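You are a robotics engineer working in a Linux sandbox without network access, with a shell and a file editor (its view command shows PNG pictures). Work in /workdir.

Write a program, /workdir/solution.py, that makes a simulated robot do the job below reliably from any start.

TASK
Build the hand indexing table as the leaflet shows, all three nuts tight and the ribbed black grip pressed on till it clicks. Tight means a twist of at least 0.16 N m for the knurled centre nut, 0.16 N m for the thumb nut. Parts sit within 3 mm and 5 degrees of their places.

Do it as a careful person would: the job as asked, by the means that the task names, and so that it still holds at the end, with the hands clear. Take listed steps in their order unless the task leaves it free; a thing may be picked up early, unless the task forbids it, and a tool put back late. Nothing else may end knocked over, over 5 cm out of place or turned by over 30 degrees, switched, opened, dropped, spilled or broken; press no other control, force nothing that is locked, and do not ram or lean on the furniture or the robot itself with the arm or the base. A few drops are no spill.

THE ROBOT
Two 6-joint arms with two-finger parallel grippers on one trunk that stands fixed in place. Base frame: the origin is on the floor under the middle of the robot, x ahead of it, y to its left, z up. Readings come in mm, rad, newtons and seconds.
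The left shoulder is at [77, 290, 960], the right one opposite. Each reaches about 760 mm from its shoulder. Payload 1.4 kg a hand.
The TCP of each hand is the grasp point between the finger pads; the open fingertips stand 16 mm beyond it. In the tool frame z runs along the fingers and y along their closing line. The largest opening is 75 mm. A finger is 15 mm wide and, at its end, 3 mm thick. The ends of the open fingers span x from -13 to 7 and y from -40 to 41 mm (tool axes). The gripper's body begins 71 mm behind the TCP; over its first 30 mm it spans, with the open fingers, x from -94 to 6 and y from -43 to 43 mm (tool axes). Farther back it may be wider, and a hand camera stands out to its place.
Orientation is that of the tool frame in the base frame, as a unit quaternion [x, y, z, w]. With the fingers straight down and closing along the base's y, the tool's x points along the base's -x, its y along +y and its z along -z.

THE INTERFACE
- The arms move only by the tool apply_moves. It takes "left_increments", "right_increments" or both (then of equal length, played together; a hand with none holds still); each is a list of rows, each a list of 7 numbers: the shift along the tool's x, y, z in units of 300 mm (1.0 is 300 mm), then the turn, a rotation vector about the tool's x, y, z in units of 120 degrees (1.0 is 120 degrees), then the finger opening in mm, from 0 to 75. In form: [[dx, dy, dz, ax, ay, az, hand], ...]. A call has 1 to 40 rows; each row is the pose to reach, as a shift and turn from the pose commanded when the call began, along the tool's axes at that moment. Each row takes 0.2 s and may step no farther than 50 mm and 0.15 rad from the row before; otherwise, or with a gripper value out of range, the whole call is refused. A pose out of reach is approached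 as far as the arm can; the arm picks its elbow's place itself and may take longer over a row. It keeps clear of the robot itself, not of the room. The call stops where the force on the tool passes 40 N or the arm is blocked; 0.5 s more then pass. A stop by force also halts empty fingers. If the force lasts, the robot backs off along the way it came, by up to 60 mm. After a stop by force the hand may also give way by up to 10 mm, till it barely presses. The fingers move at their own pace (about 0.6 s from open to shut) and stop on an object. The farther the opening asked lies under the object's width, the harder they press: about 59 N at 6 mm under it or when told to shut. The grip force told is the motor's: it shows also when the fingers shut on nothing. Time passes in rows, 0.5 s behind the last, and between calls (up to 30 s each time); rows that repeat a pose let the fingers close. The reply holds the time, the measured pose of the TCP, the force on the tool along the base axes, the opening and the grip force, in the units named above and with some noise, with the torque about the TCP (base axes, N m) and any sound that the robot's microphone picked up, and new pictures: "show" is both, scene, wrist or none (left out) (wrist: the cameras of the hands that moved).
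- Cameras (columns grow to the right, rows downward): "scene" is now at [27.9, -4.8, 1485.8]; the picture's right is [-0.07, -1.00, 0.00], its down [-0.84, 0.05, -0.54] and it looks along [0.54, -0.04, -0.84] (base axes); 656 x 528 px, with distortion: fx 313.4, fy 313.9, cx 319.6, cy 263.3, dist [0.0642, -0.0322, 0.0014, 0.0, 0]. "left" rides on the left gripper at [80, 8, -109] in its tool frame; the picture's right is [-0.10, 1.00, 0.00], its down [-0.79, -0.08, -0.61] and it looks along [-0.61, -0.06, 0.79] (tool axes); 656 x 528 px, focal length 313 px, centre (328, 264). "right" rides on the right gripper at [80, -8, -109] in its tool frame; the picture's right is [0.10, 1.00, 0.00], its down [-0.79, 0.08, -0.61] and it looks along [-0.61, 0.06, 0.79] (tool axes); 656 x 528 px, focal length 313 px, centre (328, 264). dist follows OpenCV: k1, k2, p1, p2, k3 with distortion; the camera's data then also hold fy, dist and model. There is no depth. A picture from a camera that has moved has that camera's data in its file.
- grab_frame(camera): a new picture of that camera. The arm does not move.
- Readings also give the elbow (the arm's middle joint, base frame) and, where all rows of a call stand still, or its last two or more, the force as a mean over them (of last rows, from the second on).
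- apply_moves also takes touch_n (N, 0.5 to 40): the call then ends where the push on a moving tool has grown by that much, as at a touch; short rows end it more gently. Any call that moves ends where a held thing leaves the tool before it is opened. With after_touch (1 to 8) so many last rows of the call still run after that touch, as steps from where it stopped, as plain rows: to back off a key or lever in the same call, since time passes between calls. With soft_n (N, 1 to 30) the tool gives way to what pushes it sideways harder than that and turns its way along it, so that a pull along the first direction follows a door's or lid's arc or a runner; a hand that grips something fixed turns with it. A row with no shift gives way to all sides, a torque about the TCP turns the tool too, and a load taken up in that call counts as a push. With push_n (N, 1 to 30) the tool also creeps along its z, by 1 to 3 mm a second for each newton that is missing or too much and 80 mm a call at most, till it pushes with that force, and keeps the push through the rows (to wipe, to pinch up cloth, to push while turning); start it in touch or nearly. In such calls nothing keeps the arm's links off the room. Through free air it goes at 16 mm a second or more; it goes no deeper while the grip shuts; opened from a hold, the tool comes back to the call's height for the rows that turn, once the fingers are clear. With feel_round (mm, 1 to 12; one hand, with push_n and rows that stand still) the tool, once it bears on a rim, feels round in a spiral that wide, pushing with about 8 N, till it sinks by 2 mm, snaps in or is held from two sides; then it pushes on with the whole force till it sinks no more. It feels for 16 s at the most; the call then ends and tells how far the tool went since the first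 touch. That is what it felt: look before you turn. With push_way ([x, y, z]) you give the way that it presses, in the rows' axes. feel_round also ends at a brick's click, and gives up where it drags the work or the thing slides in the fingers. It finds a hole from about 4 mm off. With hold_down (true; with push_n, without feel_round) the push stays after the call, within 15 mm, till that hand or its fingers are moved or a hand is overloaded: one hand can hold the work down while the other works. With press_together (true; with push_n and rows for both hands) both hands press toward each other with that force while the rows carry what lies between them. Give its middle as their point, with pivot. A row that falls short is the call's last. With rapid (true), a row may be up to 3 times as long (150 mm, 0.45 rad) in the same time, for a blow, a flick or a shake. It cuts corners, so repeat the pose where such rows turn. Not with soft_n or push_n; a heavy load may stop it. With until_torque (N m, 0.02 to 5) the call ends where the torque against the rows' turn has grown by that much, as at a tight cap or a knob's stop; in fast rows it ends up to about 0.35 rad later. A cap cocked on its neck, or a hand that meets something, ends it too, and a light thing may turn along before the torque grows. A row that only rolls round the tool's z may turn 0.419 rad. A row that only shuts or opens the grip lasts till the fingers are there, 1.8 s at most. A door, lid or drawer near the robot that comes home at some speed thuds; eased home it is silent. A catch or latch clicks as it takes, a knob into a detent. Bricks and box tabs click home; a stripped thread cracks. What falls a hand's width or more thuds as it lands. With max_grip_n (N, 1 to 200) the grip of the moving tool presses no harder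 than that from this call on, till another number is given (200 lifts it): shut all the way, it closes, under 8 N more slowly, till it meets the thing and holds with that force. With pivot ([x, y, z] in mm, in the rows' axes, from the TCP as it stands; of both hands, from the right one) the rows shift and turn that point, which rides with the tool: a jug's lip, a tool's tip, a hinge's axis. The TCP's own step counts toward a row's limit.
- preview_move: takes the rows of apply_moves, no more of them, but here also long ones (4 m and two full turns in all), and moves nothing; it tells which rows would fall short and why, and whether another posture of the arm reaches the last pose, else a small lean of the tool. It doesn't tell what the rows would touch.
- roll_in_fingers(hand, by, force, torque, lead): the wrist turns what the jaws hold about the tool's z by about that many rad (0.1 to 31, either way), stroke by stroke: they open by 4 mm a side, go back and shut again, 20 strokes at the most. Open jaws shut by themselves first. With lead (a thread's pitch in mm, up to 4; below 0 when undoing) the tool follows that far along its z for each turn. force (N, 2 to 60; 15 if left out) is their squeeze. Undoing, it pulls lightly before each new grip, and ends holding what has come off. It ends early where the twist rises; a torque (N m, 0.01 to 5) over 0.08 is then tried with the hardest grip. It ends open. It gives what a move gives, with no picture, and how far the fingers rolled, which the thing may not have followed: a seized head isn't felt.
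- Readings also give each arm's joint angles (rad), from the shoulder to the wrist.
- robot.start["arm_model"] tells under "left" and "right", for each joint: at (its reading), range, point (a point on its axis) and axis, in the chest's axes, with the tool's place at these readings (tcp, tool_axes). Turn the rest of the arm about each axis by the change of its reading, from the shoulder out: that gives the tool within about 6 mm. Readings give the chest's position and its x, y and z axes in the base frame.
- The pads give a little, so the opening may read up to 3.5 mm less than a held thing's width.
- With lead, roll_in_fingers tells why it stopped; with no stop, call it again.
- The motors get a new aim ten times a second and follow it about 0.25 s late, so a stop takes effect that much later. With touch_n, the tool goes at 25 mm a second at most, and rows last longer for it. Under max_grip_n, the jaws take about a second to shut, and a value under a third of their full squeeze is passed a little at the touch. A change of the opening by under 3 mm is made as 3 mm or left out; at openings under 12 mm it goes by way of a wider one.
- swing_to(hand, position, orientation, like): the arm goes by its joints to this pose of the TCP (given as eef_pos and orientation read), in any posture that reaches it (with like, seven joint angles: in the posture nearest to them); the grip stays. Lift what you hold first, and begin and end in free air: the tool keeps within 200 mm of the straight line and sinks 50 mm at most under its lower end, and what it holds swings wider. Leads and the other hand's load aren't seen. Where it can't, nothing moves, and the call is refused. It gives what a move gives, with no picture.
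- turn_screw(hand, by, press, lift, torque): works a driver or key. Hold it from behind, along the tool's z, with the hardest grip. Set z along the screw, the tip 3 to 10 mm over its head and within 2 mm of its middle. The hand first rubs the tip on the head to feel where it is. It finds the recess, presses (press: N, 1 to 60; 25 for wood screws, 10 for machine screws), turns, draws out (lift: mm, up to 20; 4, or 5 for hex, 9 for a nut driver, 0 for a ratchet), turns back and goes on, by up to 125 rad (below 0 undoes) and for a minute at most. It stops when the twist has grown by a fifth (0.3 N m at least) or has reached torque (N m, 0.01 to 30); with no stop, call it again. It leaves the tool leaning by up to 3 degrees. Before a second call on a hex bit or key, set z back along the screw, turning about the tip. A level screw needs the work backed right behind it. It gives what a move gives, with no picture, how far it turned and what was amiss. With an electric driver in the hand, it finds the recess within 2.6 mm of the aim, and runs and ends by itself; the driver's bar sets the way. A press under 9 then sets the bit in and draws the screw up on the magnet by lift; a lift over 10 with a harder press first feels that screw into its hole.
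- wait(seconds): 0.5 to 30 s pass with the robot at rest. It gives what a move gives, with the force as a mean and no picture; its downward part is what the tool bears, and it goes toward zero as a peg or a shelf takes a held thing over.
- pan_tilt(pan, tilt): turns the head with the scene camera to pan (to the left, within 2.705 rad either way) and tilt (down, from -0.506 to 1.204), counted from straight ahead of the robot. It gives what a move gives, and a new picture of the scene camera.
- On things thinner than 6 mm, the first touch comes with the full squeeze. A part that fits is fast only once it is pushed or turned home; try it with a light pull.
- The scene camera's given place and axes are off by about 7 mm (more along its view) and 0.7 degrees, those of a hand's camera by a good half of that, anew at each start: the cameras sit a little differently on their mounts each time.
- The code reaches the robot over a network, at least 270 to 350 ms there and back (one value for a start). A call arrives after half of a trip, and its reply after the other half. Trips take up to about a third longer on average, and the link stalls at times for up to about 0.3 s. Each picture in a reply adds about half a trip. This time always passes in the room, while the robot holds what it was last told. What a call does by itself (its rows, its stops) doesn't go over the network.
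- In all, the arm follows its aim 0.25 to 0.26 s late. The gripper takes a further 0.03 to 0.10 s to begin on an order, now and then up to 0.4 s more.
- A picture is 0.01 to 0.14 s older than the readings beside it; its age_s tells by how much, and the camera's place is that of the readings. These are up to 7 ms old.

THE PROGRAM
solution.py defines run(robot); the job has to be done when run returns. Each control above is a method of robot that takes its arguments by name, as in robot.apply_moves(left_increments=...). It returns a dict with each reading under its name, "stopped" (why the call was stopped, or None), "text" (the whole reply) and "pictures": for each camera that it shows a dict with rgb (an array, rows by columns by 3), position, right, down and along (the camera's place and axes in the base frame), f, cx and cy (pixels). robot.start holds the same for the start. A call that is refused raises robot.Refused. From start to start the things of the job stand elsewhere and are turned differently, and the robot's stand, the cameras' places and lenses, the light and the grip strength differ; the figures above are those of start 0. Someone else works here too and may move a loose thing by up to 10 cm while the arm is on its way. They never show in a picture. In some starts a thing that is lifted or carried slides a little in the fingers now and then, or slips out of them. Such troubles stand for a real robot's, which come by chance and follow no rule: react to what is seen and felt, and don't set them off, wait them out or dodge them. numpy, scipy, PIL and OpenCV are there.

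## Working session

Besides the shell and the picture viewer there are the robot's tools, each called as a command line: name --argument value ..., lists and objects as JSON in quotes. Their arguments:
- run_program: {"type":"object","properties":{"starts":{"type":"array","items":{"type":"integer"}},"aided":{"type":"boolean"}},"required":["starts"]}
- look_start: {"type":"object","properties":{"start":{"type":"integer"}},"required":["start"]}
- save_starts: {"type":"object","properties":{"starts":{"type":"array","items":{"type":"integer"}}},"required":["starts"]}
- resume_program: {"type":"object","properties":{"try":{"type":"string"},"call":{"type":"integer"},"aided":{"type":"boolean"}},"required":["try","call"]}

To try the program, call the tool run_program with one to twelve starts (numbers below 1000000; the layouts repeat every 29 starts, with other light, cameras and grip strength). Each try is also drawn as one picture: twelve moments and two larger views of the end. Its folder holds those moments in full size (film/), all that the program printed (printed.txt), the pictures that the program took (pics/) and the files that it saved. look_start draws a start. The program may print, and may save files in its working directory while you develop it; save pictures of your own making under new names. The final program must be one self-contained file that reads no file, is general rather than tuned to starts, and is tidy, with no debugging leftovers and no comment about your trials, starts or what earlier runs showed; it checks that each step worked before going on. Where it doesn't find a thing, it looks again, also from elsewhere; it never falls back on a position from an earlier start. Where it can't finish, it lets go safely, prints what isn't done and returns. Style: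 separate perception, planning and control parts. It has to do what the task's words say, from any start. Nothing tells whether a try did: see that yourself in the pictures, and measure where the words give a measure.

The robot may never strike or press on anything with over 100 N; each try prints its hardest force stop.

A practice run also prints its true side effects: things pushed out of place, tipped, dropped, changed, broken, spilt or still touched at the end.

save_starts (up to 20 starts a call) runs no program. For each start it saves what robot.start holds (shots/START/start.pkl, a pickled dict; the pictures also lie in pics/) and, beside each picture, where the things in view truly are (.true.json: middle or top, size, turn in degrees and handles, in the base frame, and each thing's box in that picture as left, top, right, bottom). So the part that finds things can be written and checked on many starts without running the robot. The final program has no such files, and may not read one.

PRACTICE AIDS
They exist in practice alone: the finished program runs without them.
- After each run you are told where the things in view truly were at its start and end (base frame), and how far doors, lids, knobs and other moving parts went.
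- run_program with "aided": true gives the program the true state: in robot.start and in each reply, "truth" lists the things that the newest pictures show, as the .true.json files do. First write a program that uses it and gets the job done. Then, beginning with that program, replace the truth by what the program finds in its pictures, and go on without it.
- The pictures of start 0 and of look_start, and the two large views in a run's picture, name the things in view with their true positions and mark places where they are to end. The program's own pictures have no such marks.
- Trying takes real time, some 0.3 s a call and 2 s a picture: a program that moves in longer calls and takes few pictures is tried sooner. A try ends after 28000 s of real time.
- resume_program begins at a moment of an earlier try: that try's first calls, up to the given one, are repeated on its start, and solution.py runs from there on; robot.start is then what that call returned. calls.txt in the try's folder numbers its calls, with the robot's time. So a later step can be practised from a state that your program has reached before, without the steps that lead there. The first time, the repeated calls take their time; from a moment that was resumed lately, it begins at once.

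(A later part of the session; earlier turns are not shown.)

```bash
cd /workdir; cat src/e_arm_model.py src/f_world.py src/g_planning.py
```

```text
# ======================================================================================
# Perception II: where a hand truly is, given its joints. Pictures of known things
# correct the joints' readings, their sag, the shoulder's place and the camera's mount.
# ======================================================================================

class Chain:
    """An arm's kinematics: a turning foot, three parallel joints and a two-joint wrist."""

    def __init__(self, model, chest):
        active = np.any(model["axis"], axis=1)
        self.at, self.limits = np.array(model["at"])[active], np.array(model["range"])[active]
        self.points = carry(chest, np.array(model["point"])[active])
        self.axes = unit(np.array(model["axis"])[active] @ chest[:3, :3].T)
        self.tool = chest @ pose(model["tcp"], Rotation.from_matrix(np.transpose(model["tool_axes"])).as_matrix())
        self.wrist = self.points[5] + self.axes[5] * (self.axes[5] @ (self.points[4] - self.points[5]))

    def links(self, q):
        T, links = np.eye(4), []
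        for k in range(6):
            T = T @ spin(self.axes[k], q[..., k] - self.at[k], self.points[k])
            links.append(T)
        return links

    def forward(self, q):
        return self.links(q)[-1] @ self.tool

    def inverse(self, T):
        """The joints for tool poses; NaN where the arm is too short."""
        (foot, shoulder, elbow, pitch), (up, n, _, _, yaw, roll) = self.points[:4], self.axes
        motion = T @ inv(self.tool)
        first = angle_about(up, self.wrist - foot, (motion @ np.r_[self.wrist, 1])[..., :3] - foot)
        motion = spin(up, -first, foot) @ motion
        R, wrist = motion[..., :3, :3], (motion @ np.r_[self.wrist, 1])[..., :3]
        new_roll = R @ roll
        new_yaw = unit(np.cross(n, new_roll)) * np.sign(yaw @ np.cross(n, roll))
        total = angle_about(n, yaw, new_yaw)
        bend = rot(np.multiply.outer(total, n))
        fifth = angle_about(new_yaw, bend @ roll, new_roll)
        sixth = angle_about(new_roll, new_yaw, R @ yaw)
        reach = wrist - bend @ (self.wrist - pitch) - shoulder
        upper, fore = elbow - shoulder, pitch - elbow
        cosine = ((reach ** 2).sum(-1) - upper @ upper - fore @ fore) / (2 * np.sqrt((upper @ upper) * (fore @ fore)))
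        before = angle_about(n, upper, fore)
        third = np.sign(before) * np.arccos(np.clip(cosine, -1, 1)) - before
        second = angle_about(n, upper + rot(np.multiply.outer(third, n)) @ fore, reach)
        q = self.at + np.stack([first, second, third, total - second - third, fifth, sixth], -1)
        middle = self.limits.mean(1)
        return np.where(np.abs(cosine)[..., None] < 1, middle + wrap(q - middle), np.nan)

    def slack(self, q):
        """How far the tightest joint is from its limit; negative out of reach."""
        return np.nan_to_num(np.minimum(q - self.limits[:, 0], self.limits[:, 1] - q).min(-1), nan=-1)

    def torques(self, q, point, force, moment=(0, 0, 0)):
        """The joint torques in N m that go with a force at a point of the tool and a moment."""
        links = self.links(q)
        at = (links[5] @ self.tool @ np.r_[point, 1])[..., :3]
        return np.stack([((np.cross(at - (link @ np.r_[pivot, 1])[..., :3], force) / 1000 + moment)
                          * (link[..., :3, :3] @ axis)).sum(-1)
                         for link, pivot, axis in zip(links, self.points, self.axes)], -1)

    def wrist_load(self, q):
        """The torque that the hand's weight puts on the two wrist joints."""
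        return self.torques(q, [-44, 0, -90], -Z) * [0, 0, 0, 11, 7, 0]


class Calibration:
    """A Kalman filter over one arm's errors; drift takes up what the others don't explain."""

    MOUNT, OFFSET, SAG, FOOT, DRIFT = (slice(k, k + 6) for k in range(0, 30, 6))

    def __init__(self, chain, mount):
        self.chain, self.nominal_mount = chain, mount
        self.x, self.sigma = np.zeros(30), np.zeros(30)
        self.x[self.SAG] = np.array([0, 0, 0, 0.4, 0.9, 0]) * DEG
        self.sigma[self.MOUNT] = np.r_[3, 3, 4, np.full(3, 0.3 * DEG)]
        self.sigma[self.OFFSET] = np.array([1.5, 1, 1, 3, 3, 3]) * DEG
        self.sigma[self.SAG] = np.array([0, 0, 0, 0.25, 0.5, 0]) * DEG
        self.sigma[self.FOOT] = np.r_[20, 20, 6, np.array([1, 1, 2]) * DEG]
        self.sigma[self.DRIFT] = np.r_[0.9, 0.9, 0.6, np.full(3, 0.12 * DEG)]
        self.P, self.last = np.diag(self.sigma ** 2), chain.at

    def frame(self, x):
        foot = self.chain.points[0]
        return pose(foot + x[self.DRIFT][:3]) @ from_twist(x[self.FOOT]) @ pose(-foot)

    def joint_errors(self, q, x):
        return x[self.OFFSET] + x[self.SAG] * self.chain.wrist_load(q)

    def tool(self, q, x=None):
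        """The tool's true pose in the room at these joint readings."""
        x = self.x if x is None else x
        return self.frame(x) @ self.chain.forward(q + self.joint_errors(q, x)) @ pose(R=rot(x[self.DRIFT][3:]))

    def joints(self, T):
        """The joint readings at which the tool truly has these poses."""
        q = self.chain.inverse(inv(self.frame(self.x)) @ T @ pose(R=rot(-self.x[self.DRIFT][3:])))
        return q - self.joint_errors(np.nan_to_num(q) - self.x[self.OFFSET], self.x)

    def mount(self, x=None):
        return self.nominal_mount @ from_twist((self.x if x is None else x)[self.MOUNT])

    def camera(self, q, x=None):
        return self.tool(q, x) @ self.mount(x)

    def moved_to(self, q):
        keep = np.ones(30)
        keep[self.DRIFT] = 0.8 * np.exp(-np.abs(q - self.last).max() / (30 * DEG))
        self.x *= keep
        self.P = self.P * np.outer(keep, keep) + np.diag((1 - keep ** 2) * self.sigma ** 2)
        self.last = q

    def expect(self, seen, noise):
        """The pose seen(x) that a body should have before the camera, its covariance and gradient."""
        T, H = seen(self.x), np.zeros((6, 30))
        for k in np.flatnonzero(self.sigma):
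            step = 1e-3 * self.sigma[k]
            H[:, k] = to_twist(inv(T) @ seen(self.x + step * np.eye(30)[k])) / step
        return T, H @ self.P @ H.T + noise, H

    def learn(self, expected, fit):
        T, cov, H = expected
        gain, surprise = self.P @ H.T @ np.linalg.inv(cov), to_twist(inv(T) @ fit.T)
        self.x = self.x + gain @ surprise
        if np.linalg.norm(surprise[:3]) < 12:  # a larger step is too far from linear to gain certainty from
            self.P = self.P - gain @ (cov - fit.cov) @ gain.T


# ======================================================================================
# Perception III: what lies where on the bench, kept up to date from all three cameras
# ======================================================================================

WORK_AREA = np.array([170, -560]), np.array([850, 620])


def spread(R, shift, turn):
    """The covariance of a body's twist, from deviations along and about its parent's axes."""
    both = np.kron(np.eye(2), R)
    return both.T @ np.diag(np.r_[np.broadcast_to(shift, 3), np.broadcast_to(turn, 3) * DEG] ** 2) @ both


def model_noise(T, share):
    """What a small error in a body's size does to its pose before the camera."""
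    toward = np.r_[inv(T)[:3, 3] * share, 0, 0, 0]
    return np.outer(toward, toward) + spread(np.eye(3), 0.1, 0.08)


def level(T, rest):
    """The pose nearest to T in which a body lies as in rest."""
    return pose([*T[:2, 3], rest[2, 3]], rot(Z * heading(T @ inv(rest))) @ rest[:3, :3])


@dataclass(eq=False)
class Part:
    kind: Kind
    T: np.ndarray = None  # None while its place isn't known
    rest: np.ndarray = None  # how it lies, as a pose in the room without place and heading
    in_holder: bool = False
    fitted: bool = False

    @property
    def shape(self):
        return self.kind.holder[1] if self.in_holder else self.kind.shape


class World:
    def __init__(self):
        self.base = self.leaflet = None
        self.parts = [Part(kind) for kind in STEPS for _ in kind.seats]
        self.clutter = []

    def bodies(self, but=None):
        """All known bodies in the room; of the part left out, its holder stays."""
        known = [(BASE, self.base), (LEAFLET, self.leaflet)] + self.clutter
        known += [(part.shape, part.T) for part in self.parts if part is not but]
        if but is not None and but.in_holder:
            known.append((but.kind.holder[0], but.T))
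        return [(shape, T) for shape, T in known if T is not None]

    def find_fixtures(self, view, hands):
        """Finds the base and the leaflet in a picture of the whole bench."""
        camera, on_bench = inv(view.T), pose(BENCH * Z)
        hidden = view.cover([(shape, camera @ T) for shape, T in hands])
        found = search(view, BASE, on_bench, (-0.4, 0.4), *WORK_AREA, hidden, 1)
        if not found or found[0][0] < 0.55:
            return False
        fit = locate(view, BASE, camera @ found[0][1], spread(np.eye(3), [8, 8, 0.1], [0.1, 0.1, 5]), reach=4)
        base = level(view.T @ fit.T, on_bench)
        found = search(view, LEAFLET_FOOT, on_bench, (-0.4, 0.4), base[:2, 3] + [60, -350], base[:2, 3] + [450, 350],
                       hidden | view.cover([(BASE, fit.T)]), 1)
        if not found or fit.support < 0.25:
            return False
        fit = locate(view, LEAFLET, camera @ found[0][1], spread(np.eye(3), [8, 15, 0.1], [0.1, 0.1, 3]), reach=6)
        self.base, self.leaflet = base, level(view.T @ fit.T, on_bench)
        return True

    def survey(self, view, hands):
        """Looks over the whole bench for the parts whose place isn't known, largest first."""
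        camera = inv(view.T)
        for part in sorted(self.parts, key=lambda part: -np.prod(np.ptp(part.kind.shape.corners, axis=0))):
            if part.T is not None:
                continue
            hidden = view.cover([(shape, camera @ T) for shape, T in self.bodies() + hands], 1)
            kind = part.kind
            part.in_holder = kind.holder is not None
            part.rest = pose(BENCH * Z) @ (pose(kind.holder[2] * Z) if part.in_holder else kind.rests[0])
            found = search(view, part.shape, part.rest, (-0.9, 0.9) if part.in_holder else kind.yaws, *WORK_AREA,
                           hidden, 1)
            if found and found[0][0] > 0.4:
                part.T = found[0][1]


class Eye:
    """One picture from a hand's camera, and what it tells about the arm and the things in it."""

    def __init__(self, arm, view, world):
        self.arm, self.model, self.view, self.world, self.q = arm, arm.model, view, world, arm.q
        self.model.moved_to(self.q)

    @property
    def camera(self):
        self.view.T = self.model.camera(self.q)
        return self.view.T

    def hand(self):
        tool = inv(self.model.mount())
        return [(finger_shape(round(self.arm.width)), tool), (PALM, tool)]

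    def others(self, part=None, load=True):
        """All that may hide a part, or the base when there is none, in the camera's frame."""
        camera, arm = inv(self.camera), self.arm
        bodies = [(shape, camera @ T) for shape, T in self.world.bodies(part) if part or shape is not BASE]
        if arm.load and load:
            bodies.append((arm.load.part.kind.shape, inv(self.model.mount()) @ arm.load.T))
        return self.hand() + bodies

    def see_hand(self):
        """Corrects the camera's mount by the hand's own edges."""
        marks = hand_marks(round(self.arm.width))
        expected = self.model.expect(lambda x: inv(self.model.mount(x)), spread(np.eye(3), [0.4, 0.4, 0.7], 0.15))
        T, cov, _ = expected
        starts = [None] + [slide(self.view, marks, shifted(T, Z * z), cov, (), 24) for z in (-8, -4, 0, 4, 8)]
        fit = max((fit_edges(self.view, marks, T, cov, start=start) for start in starts), key=lambda fit: fit.support)
        if fit.support > 0.35:
            self.model.learn(expected, fit)
        return fit.support > 0.35

    def expect(self, T, shift=0, turn=0, share=0.001):
        noise = model_noise(inv(self.camera) @ T, share) + spread(T[:3, :3], shift, turn)
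        return self.model.expect(lambda x: inv(self.model.camera(self.q, x)) @ T, noise)

    def see_base(self):
        """Corrects the arm's model by the base; tells whether it was seen well."""
        base, others = self.world.base, self.others()
        expected = self.expect(base)
        T, cov, _ = expected
        fits = [locate(self.view, BASE, T, cov, others)]
        if np.trace(cov[:3, :3]) > 4 ** 2:
            found = search(self.view, BASE, pose(BENCH * Z), heading(base) + np.array([-0.15, 0.15]),
                           base[:2, 3] - 90, base[:2, 3] + 70, self.view.cover(self.hand()), 1)
            fits += [fit_edges(self.view, BASE, T, cov, self.hand(), (20, 12, 6, 3.5, 2.5), inv(self.camera) @ rough)
                     for _, rough in found]
        fit = max(fits, key=lambda fit: fit.support)
        if fit.support > 0.35 and fit.count > 120:
            self.model.learn(expected, fit)
            return True
        return False

    def likeness(self, shape, T, others):
        return likeness(self.view, *template(self.view, shape, T), self.view.cover(others))

    def see_part(self, part, radius):
        """Finds a loose part within a radius of where it was; tells whether it did."""
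        kind, others = part.kind, self.others(part)
        others = [body for body in others if not (part.in_holder and body[0] is kind.holder[0])]
        centre, best = part.T[:2, 3], (0, None, None)
        yaws = heading(part.T) + np.array([-0.7, 0.7]) if part.in_holder else kind.yaws
        found = search(self.view, part.shape, part.rest, yaws, centre - radius, centre + radius,
                       self.view.cover(others), 2)
        for rough in [part.T] + [T for score, T in found if score > 0.35]:
            for turn in (0, np.pi / 2) if kind is SHELL else (0,):
                expected = self.expect(spin(Z, turn, rough[:3, 3]) @ rough, [5, 5, 0.2], [0.3, 0.3, 15], 0.006)
                fit = locate(self.view, part.shape, *expected[:2], others)
                if fit.count > 40 and fit.support > 0.25:
                    quality = fit.support * self.likeness(part.shape, fit.T, others)
                    best = max(best, (quality, expected, fit), key=lambda entry: entry[0])
        quality, expected, fit = best
        if quality < 0.15:
            return False
        self.model.learn(expected, fit)
        part.T = level(self.camera @ fit.T, part.rest)
        return True

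    def see_load(self):
        """Measures how the held part sits in the fingers; tells whether it was seen there."""
        load, camera = self.arm.load, inv(self.model.mount())
        shape, T, others = load.part.kind.shape, camera @ load.T, self.others(load.part, False)
        fits = [locate(self.view, shape, T, spread(load.T[:3, :3], shift, turn), others)
                for shift, turn in (([1, 0.5, 1], [0.7, 1.2, 0.7]), ([4, 0.7, 4], [2, 8, 2]))]
        fit = fits[1] if fits[1].support > fits[0].support + 0.05 else fits[0]
        if fit.support > 0.22:
            load.T = inv(camera) @ fit.T
        return fit.support > 0.22

    def see_seated(self, part, goal):
        """The pose in which a part is seen near its seat, or None."""
        T, cov, _ = self.expect(goal, 2, 3, 0.004)
        fit = locate(self.view, part.kind.shape, T, cov, self.others(part))
        return self.camera @ fit.T if fit.support > 0.22 and fit.count > 30 else None


# ======================================================================================
# Planning: grasps that work at both ends, places to set things down, and free paths
# ======================================================================================

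Stance = namedtuple("Stance", "T back opening")  # a tool pose, the free way out of it, the fingers' opening there
Transfer = namedtuple("Transfer", "cost arm grasp pick place goal")
SLACK = 0.035
JOINT_LEVERS = np.array([550, 550, 420, 260, 200, 110])  # mm that the hand may move for a rad of each joint
LIFTS = (0, 35, 70, 120, 180)


class Planner:
    """Plans for one arm among given bodies."""

    def __init__(self, arm, bodies):
        self.arm, self.model = arm, arm.model
        self.bodies = list(bodies) + [(PLATFORM, self.model.frame(self.model.x))]

    def clearance(self, T, opening, load=None, also=()):
        """The least gap round the hand; load is a body in the tool's frame that rides along."""
        parts = [(finger_shape(round(opening)), T, 0), (WRIST, T, 6)]
        parts += [(load[0], T @ load[1], 0)] if load else []
        least = 15.0
        for shape, place, margin in parts:
            least = min(least, carry(place, shape.corners)[:, 2].min() - BENCH - margin)
            for other, where in self.bodies + list(also):
                if least > 0:
                    least = min(least, gap(shape, place, other, where, least + margin) - margin)
        return least

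    def strain(self, T):
        """A cost for tool poses that grows near the joints' limits, infinite beyond them."""
        q = self.model.joints(T)
        slack = self.model.chain.slack(q)
        cost = 0.04 / np.maximum(slack, 0.01) + 0.05 * q[..., 5] ** 2 + 0.3 * (q[..., 4] - np.pi / 2) ** 2
        return np.where(slack > SLACK, cost, np.inf)

    def ranked(self, tools, shifts):
        """The indices and costs of the tool poses that are in reach with each of the shifts."""
        cost = np.max([self.strain(pose(shift) @ tools) for shift in shifts], axis=0)
        return [(k, cost[k]) for k in np.argsort(cost) if np.isfinite(cost[k])]

    def stance(self, T, openings, margin, body):
        """How the hand gets in and out at a pose round a body, or None where it has no room."""
        for opening in openings:
            if self.clearance(T, opening) < margin or self.clearance(T, opening, also=[body]) < 0.5:
                continue
            for back in (-T[:3, 2], unit(Z - T[:3, 2]), Z):
                way = [shifted(T, back * d) for d in (8, 18, 32, 50, 70)]
                if np.isfinite(self.strain(way[-1])) and all(
                        self.clearance(P, opening, also=[body]) > min(margin, 1.5) for P in way):
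                    return Stance(T, back, opening)
        return None

    def pick_stance(self, kind, place, grasp, T):
        openings = [min(75, grasp.width + extra) for extra in (20, 11)]
        stance = self.stance(T, openings, 2.0, (kind.shape, place))
        if stance and all(self.clearance(shifted(T, Z * d), grasp.width) > 2 for d in (12, 25)):
            return stance
        return None

    def place_stance(self, kind, goal, grasp, T, travel):
        stance = self.stance(T, [grasp.width + 8, grasp.width + 5.5], 1.0, (kind.shape, goal))
        if stance and all(self.clearance(shifted(T, travel * s), grasp.width) > 1 for s in (0.3, 0.65, 1)):
            return stance
        return None

    def transfer(self, kind, place, goals, travel, limit=np.inf):
        """The cheapest way to take a part at place to one of the goals, entering along -travel."""
        options = []
        for g, grasp in enumerate(kind.grasps):
            picks = dict(self.ranked(place @ kind.same @ grasp.T, [0 * Z, 25 * Z]))
            for k, pick_cost in picks.items():
                for n, cost in self.ranked(goals @ kind.same[k] @ grasp.T, [0 * Z, travel]):
                    options.append((grasp.cost + pick_cost + cost, g, k, n))
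        picks, places = {}, {}
        for cost, g, k, n in sorted(options):
            if cost >= limit:
                break
            grasp = kind.grasps[g]
            tool = goals[n] @ kind.same[k] @ grasp.T
            key = (g, tool.round(1).tobytes())
            if picks.get((g, k), True) and key not in places:
                places[key] = self.place_stance(kind, goals[n], grasp, tool, travel)
            if places.get(key) and (g, k) not in picks:
                picks[g, k] = self.pick_stance(kind, place, grasp, place @ kind.same[k] @ grasp.T)
            if places.get(key) and picks[g, k]:
                return Transfer(cost, self.arm, grasp, picks[g, k], places[key], goals[n])
        return None

    def free(self, q_from, q_to, opening, load, margin):
        """Whether the hand keeps the margin on the joints' straight way."""
        count = 2 + int(np.abs(q_to - q_from) @ JOINT_LEVERS / 14)
        tools = self.model.tool(np.linspace(q_from, q_to, count)[1:-1]) if count > 2 else []
        return all(self.clearance(T, opening, load) > margin for T in tools)

    def raised(self, q, height):
        """The joints with the hand lifted by about height, and drawn in where reach demands it."""
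        T = self.model.tool(q)
        inward = unit((self.model.chain.points[0] - T[:3, 3]) * [1, 1, 0])
        for share in (0, 0.3, 0.6, 1):
            higher = self.model.joints(shifted(T, height * (Z + share * inward)))
            if self.model.chain.slack(higher) > 0:
                return higher
        return q - np.array([0, height / 450, 0, 0, 0, 0])

    def route(self, q_from, q_to, opening, load=None, margin=10):
        """Joint waypoints of the lowest free way between two postures, or None."""
        ends = [self.clearance(self.model.tool(q), opening, load) for q in (q_from, q_to)]
        for first, second in sorted(((a, b) for a in LIFTS for b in LIFTS), key=sum):
            a, b = self.raised(q_from, first) if first else q_from, self.raised(q_to, second) if second else q_to
            near_from, near_to = (min(margin, end - 1.5) for end in ends)
            middle = min(margin, near_from if not first else margin, near_to if not second else margin)
            if (self.free(a, b, opening, load, middle) and self.free(q_from, a, opening, load, near_from)
                    and self.free(b, q_to, opening, load, near_to)):
                return [a] * bool(first) + [b] * bool(second) + [q_to]
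        return None

    def outlook(self, target, distance, yaw, lean):
        """The tool pose whose camera looks at a point; yaw and lean count from the arm's own plane."""
        outward = target - self.model.chain.points[0]
        azimuth = np.arctan2(outward[1], outward[0])
        R = rot(Z * azimuth) @ rot(-Y * lean * DEG) @ rot(Z * yaw * DEG) @ np.diag([-1.0, 1, -1])
        return pose(target - R @ (self.model.mount()[:3, 3] + distance * unit(np.array([-0.3, 0, 0.95]))), R)
```

```bash
cd /workdir; cat src/h_control.py src/i_skills.py dbg.py x3.py x4.py
```

```text
# ======================================================================================
# Control I: moving one arm. Its joints are soft and stick, so rows lead the way they go.
# ======================================================================================

ROW_UNITS = np.r_[np.full(3, 300.0), np.full(3, 120 * DEG)]
STIFFNESS = np.array([75.0, 80, 80, 10, 10, 10])  # N m for each rad that a joint is off its aim
FRICTION = np.array([0.13, 0.42, 0.38, 0.24, 0.22, 0.25]) * DEG  # how far each joint trails its aim
DITHER = np.array([0.3, 1.0, 1.0, 0.6, 0.5, 0.7]) * DEG


class Trouble(Exception):
    """A step didn't go as planned; the message says what was seen or felt."""


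@dataclass
class Load:
    part: Part
    T: np.ndarray  # the part's pose in the tool's frame
    width: float


class Arm:
    def __init__(self, robot, side):
        start = robot.start
        self.robot, self.side, self.load = robot, side, None
        self.chain = Chain(start["arm_model"][side], pose(start["chest position"], np.transpose(start["chest axes"])))
        self.read(start)
        self.model = Calibration(self.chain, inv(self.chain.forward(self.q)) @ View(start["pictures"][side]).T)
        self.aim, self.opening = self.q, min(75.0, self.width)

    def read(self, reply):
        self.reply = reply
        turn = Rotation.from_quat(reply[f"{self.side}_orientation"]).as_matrix()
        self.q = self.chain.inverse(pose(reply[f"{self.side}_eef_pos"], turn))
        self.width = reply[f"{self.side}_gripper_width"]

    @property
    def T(self):
        return self.model.tool(self.q)

    def bodies(self):
        return [(finger_shape(round(self.width)), self.T), (WRIST, self.T)]

    @property
    def point(self):
        """Where forces act, in the tool's frame: at the middle of the load."""
        return carry(self.load.T, np.mean(self.load.part.kind.shape.bounds, axis=0)) if self.load else 0 * Z

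    def give(self, q, push=0 * Z):
        """How far beyond q the joints must aim to bear the load and to push with a force."""
        weight = self.load.part.kind.weight if self.load else 0
        return self.chain.torques(q, self.point, push + weight * Z) / STIFFNESS

    def play(self, path, opening=None, push=0 * Z, **options):
        """Runs rows of joints; opening and push are one value or one for each row."""
        if not np.isfinite(path).all():
            raise Trouble(f"the {self.side} arm doesn't reach that far")
        aims, openings = [self.aim], [self.opening]
        for q, width in zip(np.clip(path + self.give(path, push), *self.chain.limits.T),
                            np.broadcast_to(self.opening if opening is None else opening, len(path))):
            count = 1 + int(max(np.divide(apart(*self.chain.forward(np.array([aims[-1], q]))), (45, 0.135))))
            aims += list(np.linspace(aims[-1], q, count + 1)[1:])
            openings += [width] * count
        for first in range(1, len(aims), 40):
            chunk = slice(first, first + 40)
            start = inv(self.chain.forward(self.aim))
            rows = [[*(to_twist(start @ T) / ROW_UNITS).tolist(), float(width)]
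                    for T, width in zip(self.chain.forward(np.array(aims[chunk])), openings[chunk])]
            self.read(self.robot.apply_moves(**{f"{self.side}_increments": rows}, **options))
            self.aim, self.opening = aims[chunk][-1], openings[chunk][-1]
            short = [key for key in self.reply if key.startswith(f"{self.side} hand")]
            if self.reply["stopped"] or short:
                self.aim = self.q + self.give(self.q)
                raise Trouble(f"the {self.side} arm stopped: {self.reply['stopped'] or short[0]}")

    def lead(self, path):
        """The rows that make the joints follow a path in spite of their friction."""
        path = np.vstack([self.q, path])
        stuck, rows = np.zeros(6), []
        for before, q in zip(path, path[1:]):
            stuck = np.clip(stuck + 3 * (q - before), -FRICTION, FRICTION)
            rows.append(q + stuck)
        return np.array(rows)

    def glide(self, waypoints, opening=None, step=32):
        """Goes through joint waypoints, easing in and out."""
        points = np.vstack([self.q] + list(waypoints))
        lengths = np.r_[0, np.cumsum((np.abs(np.diff(points, axis=0)) * JOINT_LEVERS).max(1) + 1e-6)]
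        fine = np.array([np.interp(np.linspace(0, lengths[-1], 60), lengths, joint) for joint in points.T]).T
        tools = self.chain.forward(fine)
        steps = [max(d / step, a / 0.1) for d, a in (apart(A, B) for A, B in zip(tools, tools[1:]))]
        effort = np.r_[0, np.cumsum(steps) + 1e-9 * np.arange(1, 60)]
        count = int(effort[-1]) + 3
        speed = np.minimum(1, np.minimum(np.arange(count) + 0.5, count - 0.5 - np.arange(count)) / 2)
        marks = np.cumsum(speed) / speed.sum() * effort[-1]
        self.play(self.lead(np.array([np.interp(marks, effort, joint) for joint in fine.T]).T), opening)

    def straight(self, T, step):
        """Joints along the straight line from here to a tool pose."""
        here = self.T
        turn, count = rotvec(here[:3, :3].T @ T[:3, :3]), int(np.ceil(max(np.divide(apart(here, T), (step, 0.05)))))
        shares = np.linspace(0, 1, max(count, 1) + 1)[1:]
        return self.model.joints(np.array([pose((1 - s) * here[:3, 3] + s * T[:3, 3], here[:3, :3] @ rot(turn * s))
                                           for s in shares]))

    def line(self, T, step=10, opening=None, **options):
        self.play(self.lead(self.straight(T, step)), opening, **options)

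    def settle(self, T, opening=None):
        """Goes to a near pose and shakes the friction out; what is left is the command's own error."""
        q = self.model.joints(T)
        swings = np.repeat([1, -0.8, 0.62, -0.46, 0.32, -0.2, 0], 2)[:-1]
        self.play(np.vstack([self.straight(T, 12), q + swings[:, None] * DITHER]), opening)
        self.aim = self.q + self.give(self.q)

    def wiggle(self, T, way, level):
        """Presses the load along a way while it circles and rocks about a pose, the more the higher the level."""
        count = np.arange(26)
        swell = np.minimum(1, np.minimum(count + 1, 25 - count) / 5)[:, None]
        u = unit(np.cross(way, X))
        circle, rock = (swell * (np.outer(np.cos(a), u) + np.outer(np.sin(a), np.cross(way, u)))
                        for a in (count * 2 * np.pi / 7, count * 2 * np.pi / -11))
        rock = 0.5 * rock + np.outer(np.sin(count * 2 * np.pi / 9), way) * swell
        centre = carry(T, self.point)
        tools = [pose(centre + 1.3 * level * c, rot(r * (0.6 + 0.5 * level) * DEG)) @ pose(-centre) @ T
                 for c, r in zip(circle, rock)]
        self.play(self.lead(self.model.joints(np.array(tools))), push=(1.5 + 0.8 * level) * way)

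    def seek(self, T, way, radius):
        """Lifts the load off what it rests on at a pose, and lands it again slowly while circling."""
        count = np.arange(38)
        turn, u = count * 2 * np.pi / 6.5, unit(np.cross(way, X))
        circle = np.outer(np.cos(turn), u) + np.outer(np.sin(turn), np.cross(way, u))
        swell = np.interp(count, [0, 3, 6, 28, 37], [0, 0, 1, 0.8, 0])[:, None]
        depth = np.interp(count, [0, 2, 6, 30, 37], [-1, -2.5, -1.5, 4, 8])[:, None]
        tools = [shifted(T, offset) for offset in radius * swell * circle + depth * way]
        self.play(self.lead(self.model.joints(np.array(tools))))

    def fingers(self, opening, **options):
        """Moves the fingers while the arm stays where it is and pushes on nothing."""
        self.play(np.array([self.q] * 4), opening, **options)

    def view(self):
        view = View(self.robot.grab_frame(camera=self.side)["pictures"][self.side])
        self.q = self.chain.inverse(view.T @ inv(self.model.nominal_mount))
        return view


# ======================================================================================
# Control II: the skills of the job, each checked by sight or touch
# ======================================================================================

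class Fitter:
    def __init__(self, robot):
        self.robot, self.world = robot, World()
        self.arms = [Arm(robot, side) for side in ("left", "right")]

    def planner(self, arm, part=None):
        others = [body for other in self.arms if other is not arm for body in other.bodies()]
        return Planner(arm, self.world.bodies(part) + others)

    def look(self, arm):
        eye = Eye(arm, arm.view(), self.world)
        eye.base_seen = eye.see_base()
        return eye

    def travel(self, arm, T, opening=None):
        load = arm.load and (arm.load.part.kind.shape, arm.load.T)
        target = arm.model.joints(T)
        width = arm.width if opening is None else max(opening, arm.width)
        route = np.isfinite(target).all() and self.planner(arm).route(arm.q, target, width, load)
        if not route:
            raise Trouble(f"no free way for the {arm.side} arm")
        arm.glide(route, opening)

    @staticmethod
    def park_pose(arm):
        foot = arm.chain.points[0]
        return pose([foot[0] + 200, 1.45 * foot[1], 1000], np.diag([-1.0, 1, -1]))

    def park(self, arm):
        if apart(arm.T, self.park_pose(arm))[0] > 50:
            self.travel(arm, self.park_pose(arm))

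    def overview(self):
        view = View(self.robot.pan_tilt(pan=0.05, tilt=1.0)["pictures"]["scene"])
        return view, [body for arm in self.arms for body in arm.bodies()]

    def get_ready(self):
        for arm in self.arms:
            Eye(arm, View(self.robot.start["pictures"][arm.side]), self.world).see_hand()
            arm.glide([arm.model.joints(self.park_pose(arm))], 75)
        view, hands = self.overview()
        if not self.world.find_fixtures(view, hands):
            raise Trouble("the base and the leaflet weren't found")
        self.world.survey(view, hands)
        for arm in self.arms:
            self.calibrate(arm)
            self.park(arm)

    def calibrate(self, arm):
        """Looks at the base from several sides."""
        target, good = carry(self.world.base, [-15, 0, 15]), 0
        for yaw, distance in ((0, 270), (0, 230), (60, 230), (25, 210), (-60, 230), (-25, 210), (0, 200), (40, 250)):
            planner = self.planner(arm)
            views = [planner.outlook(target, distance, yaw, lean) for lean in range(5 + 15 * (good % 2), 50, 5)]
            views = [T for T in views if np.isfinite(planner.strain(T)) and planner.clearance(T, 75) > 8]
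            if views and good < 5:
                self.travel(arm, views[0], 75)
                eye = self.look(arm)
                eye.see_hand()
                good += eye.base_seen
        if good < 3:
            raise Trouble(f"the {arm.side} camera doesn't make out the base")

    def plan(self, part, seats, arms):
        kind, best = part.kind, None
        goals = np.vstack([self.world.base @ seat @ kind.alike for seat in seats])
        for arm in arms:
            planner = Planner(arm, self.world.bodies(part))
            best = planner.transfer(kind, part.T, goals, -kind.way * (kind.entry + 5),
                                    best.cost if best else np.inf) or best
        if best is None:
            raise Trouble(f"no way to take the {kind.name}")
        return best

    def pick(self, part, seats):
        plan = self.plan(part, seats, self.arms)
        arm = plan.arm
        for other in self.arms:
            if other is not arm:
                self.park(other)
        for _ in range(3):
            self.travel(arm, shifted(plan.pick.T, 70 * plan.pick.back), 75)
            eye = self.look(arm)
            if not (eye.see_part(part, 30) or eye.see_part(part, 140)):
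                raise Trouble(f"the {part.kind.name} isn't where it was")
            before, plan = plan, self.plan(part, seats, [arm])
            if np.all(np.less(apart(before.pick.T, plan.pick.T), (15, 0.3))):
                break
        hold = inv(part.T) @ plan.pick.T
        arm.settle(shifted(plan.pick.T, 28 * plan.pick.back), plan.pick.opening)
        before = part.T
        if not self.look(arm).see_part(part, 12) or apart(before, part.T)[0] > 6:
            raise Trouble(f"the {part.kind.name} has moved")
        if part.kind.yaws == (0, 0):
            part.T = pose(part.T[:3, 3], before[:3, :3])
        target = part.T @ hold
        arm.line(target, 6)
        for _ in range(2):
            if apart(arm.T, target)[0] > 1.5:
                arm.line(target)
        at = inv(arm.T) @ part.T
        arm.fingers(0, max_grip_n=45)
        if abs(arm.width + 1 - plan.grasp.width) > 3.5:
            raise Trouble(f"the fingers closed to {arm.width} mm on the {part.kind.name}")
        off = to_twist(at @ hold) * [1, 0, 1, 0, 1, 0]
        arm.load = Load(part, from_twist(off) @ inv(hold), arm.width)
        if part.in_holder:
            self.world.clutter.append((part.kind.holder[0], part.T))
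        part.T, part.in_holder = None, False
        arm.line(shifted(arm.T, 25 * Z), 6)
        return plan

    def present(self, plan):
        """Brings the held part to just before its seat's entry; returns the tool's pose when seated."""
        arm, kind = plan.arm, plan.arm.load.part.kind
        entry = -kind.way * (kind.entry + 4)
        self.travel(arm, shifted(plan.place.T, entry + 25 * plan.place.back))
        for _ in range(2):
            if not self.look(arm).see_load():
                raise Trouble(f"the {kind.name} isn't seen in the fingers")
            seated = plan.goal @ inv(arm.load.T)
            if np.linalg.norm(np.cross((seated - arm.T)[:3, 3], kind.way)) < 1.2 and apart(arm.T, shifted(seated, entry))[0] < 4:
                break
            arm.settle(shifted(seated, entry))
        return seated

    def feed(self, arm, seated, way, levels=5):
        """Feeds the held part along its way to its seat, wiggling where it catches; tells how far it stays short."""
        def to_go():
            return (seated - arm.T)[:3, 3] @ way

        level = 0
        while to_go() > 1 and level <= levels:
            before = to_go()
            if level:
                arm.wiggle(shifted(seated, -way * before), way, level)
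            else:
                arm.line(shifted(seated, -way * max(before - 12, -2)), 2.5)
            state(arm, seated, f"level {level}")
            level = level + 1 if before - to_go() < 4 else 0
        return to_go()

    def release(self, arm, stance, place):
        """Lets the part down at a place, opens and backs out."""
        part = arm.load.part
        arm.load, part.T = None, place
        arm.play(np.array([arm.q] * 2))
        arm.fingers(stance.opening)
        arm.line(shifted(arm.T, 25 * stance.back), 5)
        arm.line(shifted(arm.T, 45 * stance.back), 12)


# ---------------- development only ----------------
import pickle as _pk, time as _tm, os as _os
np.set_printoptions(suppress=True,precision=2,linewidth=200)
_LOG=open('log.txt','a');_FITS=[];_N=[0];_REP=[]
def log(*a):
    print(f'[{_N[0]}]',*a,file=_LOG,flush=True)
_name={id(BASE):'base',id(LEAFLET):'leaflet'}
for _k in STEPS:
    _name[id(_k.shape)]=_k.name
    if _k.holder: _name[id(_k.holder[1])]=_k.name+'+'
def _draw(view,items,size=420):
    pts=[view.project(carry(T,visible_edges(view,s,T,o)[:,:3])) for s,T,o in items]
    al=np.vstack(pts)
    if len(al): c=(al.max(0)+al.min(0))/2;r=int(np.ptp(al,axis=0).max()/2+25)
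    else: c=view.centre;r=328
    k=size/(2*r);M=np.array([[-k,0,size/2+k*c[0]],[0,-k,size/2+k*c[1]]])
    im=cv2.warpAffine((255*(view.rgb[:,:,::-1]/255)**.8).astype(np.uint8),M,(size,size),flags=cv2.INTER_CUBIC)
    for p,col in zip(pts,[(255,0,255),(255,255,0),(0,0,255),(255,0,0)]*5):
        for q in p@M[:,:2].T+M[:,2]: cv2.circle(im,tuple((q*16).astype(int).tolist()),11,col,-1,cv2.LINE_AA,4)
    return im
_locate=locate;_seen=[]
def locate(view,shape,guess,cov,others=(),reach=12):
    f=_locate(view,shape,guess,cov,others,reach);_seen.append((f,shape,guess,others));return f
def _wrap_eye(name):
    orig=getattr(Eye,name)
    def w(self,*a,**k):
        _seen.clear();t=_tm.process_time();before=self.camera.copy();r=orig(self,*a,**k)
        if _seen:
            f,sh,g,o=max(_seen,key=lambda e:e[0].support*(e[0].count>30))
            if f.count:
                log(name,self.arm.side,_name.get(id(sh)),'ok' if r is not None and r is not False else 'NO','sup',np.array([e[0].support for e in _seen]),'n',f.count,'d',to_twist(inv(g)@f.T)*[1,1,1,57,57,57],'cam moved',(self.camera-before)[:3,3],'%.1fs'%(_tm.process_time()-t))
                im=_draw(self.view,[(sh,f.T,o)]);cv2.putText(im,f'{_N[0]} {name[4:]} {f.support:.2f}',(3,14),0,.5,(0,0,255),1);cv2.imwrite(f'o{_N[0]:04d}_{name[4:]}.jpg',im)
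                _FITS.append(dict(others=[(_name[id(a)],b) for a,b in o if id(a) in _name],n=_N[0],what=name,side=self.arm.side,name=_name.get(id(sh)),T=f.T,support=f.support,cam=self.camera,q=self.q,width=self.arm.width,mount=self.model.mount(),ok=r is not None and r is not False))
        return r
    setattr(Eye,name,w)
for _n in [n for n in dir(Eye) if n.startswith('see_')]: _wrap_eye(_n)
class _Spy:
    def __init__(s,r): s.r=r;s.start=r.start;s.Refused=r.Refused
    def __getattr__(s,n):
        f=getattr(s.r,n)
        def w(**k):
            rep=f(**k)
            if n!='preview_move': _N[0]+=1
            _REP.append((n,k,{a:(b if a!='pictures' else {c:{x:y for x,y in p.items() if x!='rgb'} for c,p in b.items()}) for a,b in rep.items()}))
            odd={a:b for a,b in rep.items() if b is not None and not a.startswith(('left_','right_','chest','head','left joints','right joints')) and a not in('text','time','pictures','taken')}
            if odd: log(n,odd)
            return rep
        return w
def snapshot(F,tag,*more):
    r=F.robot;F.robot=None
    for a in F.arms: a.robot=None
    class P(_pk.Pickler):
        def persistent_id(s,o):
            if isinstance(o,Kind): return ('k',o.name)
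            if isinstance(o,Shape):
                for k in STEPS:
                    if k.holder and o is k.holder[0]: return ('h',k.name)
            if isinstance(o,type) and o.__name__ in globals() and o.__module__==Arm.__module__: return ('c',o.__name__)
    P(open(f'snap{_N[0]}.pkl','wb')).dump((F,_N[0],more));log('snapshot',tag)
    F.robot=r
    for a in F.arms: a.robot=r
def restore(path,robot):
    class U(_pk.Unpickler):
        def persistent_load(s,p):
            if p[0]=='c': return globals()[p[1]]
            k=[k for k in STEPS if k.name==p[1]][0];return k if p[0]=='k' else k.holder[0]
    F,_N[0],more=U(open(path,'rb')).load();F.robot=robot
    for a in F.arms:
        a.robot=robot
        if not hasattr(a,'aim'): a.aim=a.chain.inverse(a.command)
    return (F,*more)
def finish():
    _pk.dump((_FITS,_REP),open('dbg.pkl','wb'))
def state(arm,seated,tag):
    log(tag,'pos',(arm.T-seated)[:3,3],'tilt',rotvec(arm.T[:3,:3]@seated[:3,:3].T)/DEG,'F',arm.reply[arm.side+'_wrist_force'],'w',arm.width)
_settle=Arm.settle
def _s(self,T,opening=None):
    _settle(self,T,opening);q=self.model.joints(T)
    a=self.chain.torques(self.q,self.point,-Z)/STIFFNESS/FRICTION
    log('  settle',self.side[0],'err',(self.T-T)[:3,3].round(1),'extra weight %.2f'%(a@((self.q-q)/FRICTION)/(a@a)),'w',self.width)
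Arm.settle=_s
def run(robot):
    robot=_Spy(robot)
    try:
        F,=restore('/workdir/runs/015_start3/snap89.pkl',robot);W=F.world
        seats={k:list(k.seats) for k in STEPS}
        for part in W.parts[2:7]:
            kind=part.kind
            plan=F.pick(part,seats[kind]);arm=plan.arm
            log('==',kind.name,arm.side,'lean',np.arccos(min(1,-plan.place.T[2,2]))/DEG,'w',arm.width)
            seats[kind]=[s for s in seats[kind] if apart(W.base@s,plan.goal)[0]>5]
            seated=F.present(plan);state(arm,seated,'presented')
            left=F.feed(arm,seated,kind.way)
            arm.play(np.array([arm.model.joints(shifted(seated,-kind.way*left))]*4),push=(kind.weight+2)*kind.way);state(arm,seated,'pressed')
            F.look(arm).see_load();log('held at',to_twist(inv(W.base)@arm.T@arm.load.T)[:3])
            F.release(arm,plan.place,plan.goal)
            T=F.look(arm).see_seated(part,plan.goal);log('seen',None if T is None else to_twist(inv(plan.goal)@T)*[1,1,1,57,57,57])
            part.fitted=True;snapshot(F,kind.name)
    except Exception:
        import traceback;print(traceback.format_exc()[-300:])
    finish()
def run(robot):
    robot=_Spy(robot)
    try:
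        F,=restore('/workdir/runs/015_start3/snap89.pkl',robot);W=F.world
        part=W.parts[2];kind=part.kind
        plan=F.pick(part,kind.seats);arm=plan.arm
        seated=F.present(plan);state(arm,seated,'presented')
        for off in [(0,0),(1.5,0),(-1.5,0),(0,1.5),(0,-1.5),(2.5,1),(-2,-2),(1.5,-1.5)]:
            S=shifted(seated,[*off,0]);arm.settle(shifted(S,20*Z));arm.line(shifted(S,8*Z),2);out=[]
            for r in (2,3,4,2.5,5):
                z=(arm.T-S)[2,3];out.append((arm.T-seated)[:3,3].round(1))
                if z<10.5: break
                arm.seek(shifted(S,z*Z),-Z,r)
            F.look(arm).see_load();log('OFF',off,*out,'held',(inv(plan.goal)@arm.T@arm.load.T)[:3,3].round(1))
            seated=plan.goal@inv(arm.load.T)
            arm.line(shifted(seated,24*Z),4)
    except Exception:
        import traceback;print(traceback.format_exc()[-300:])
    finish()
```

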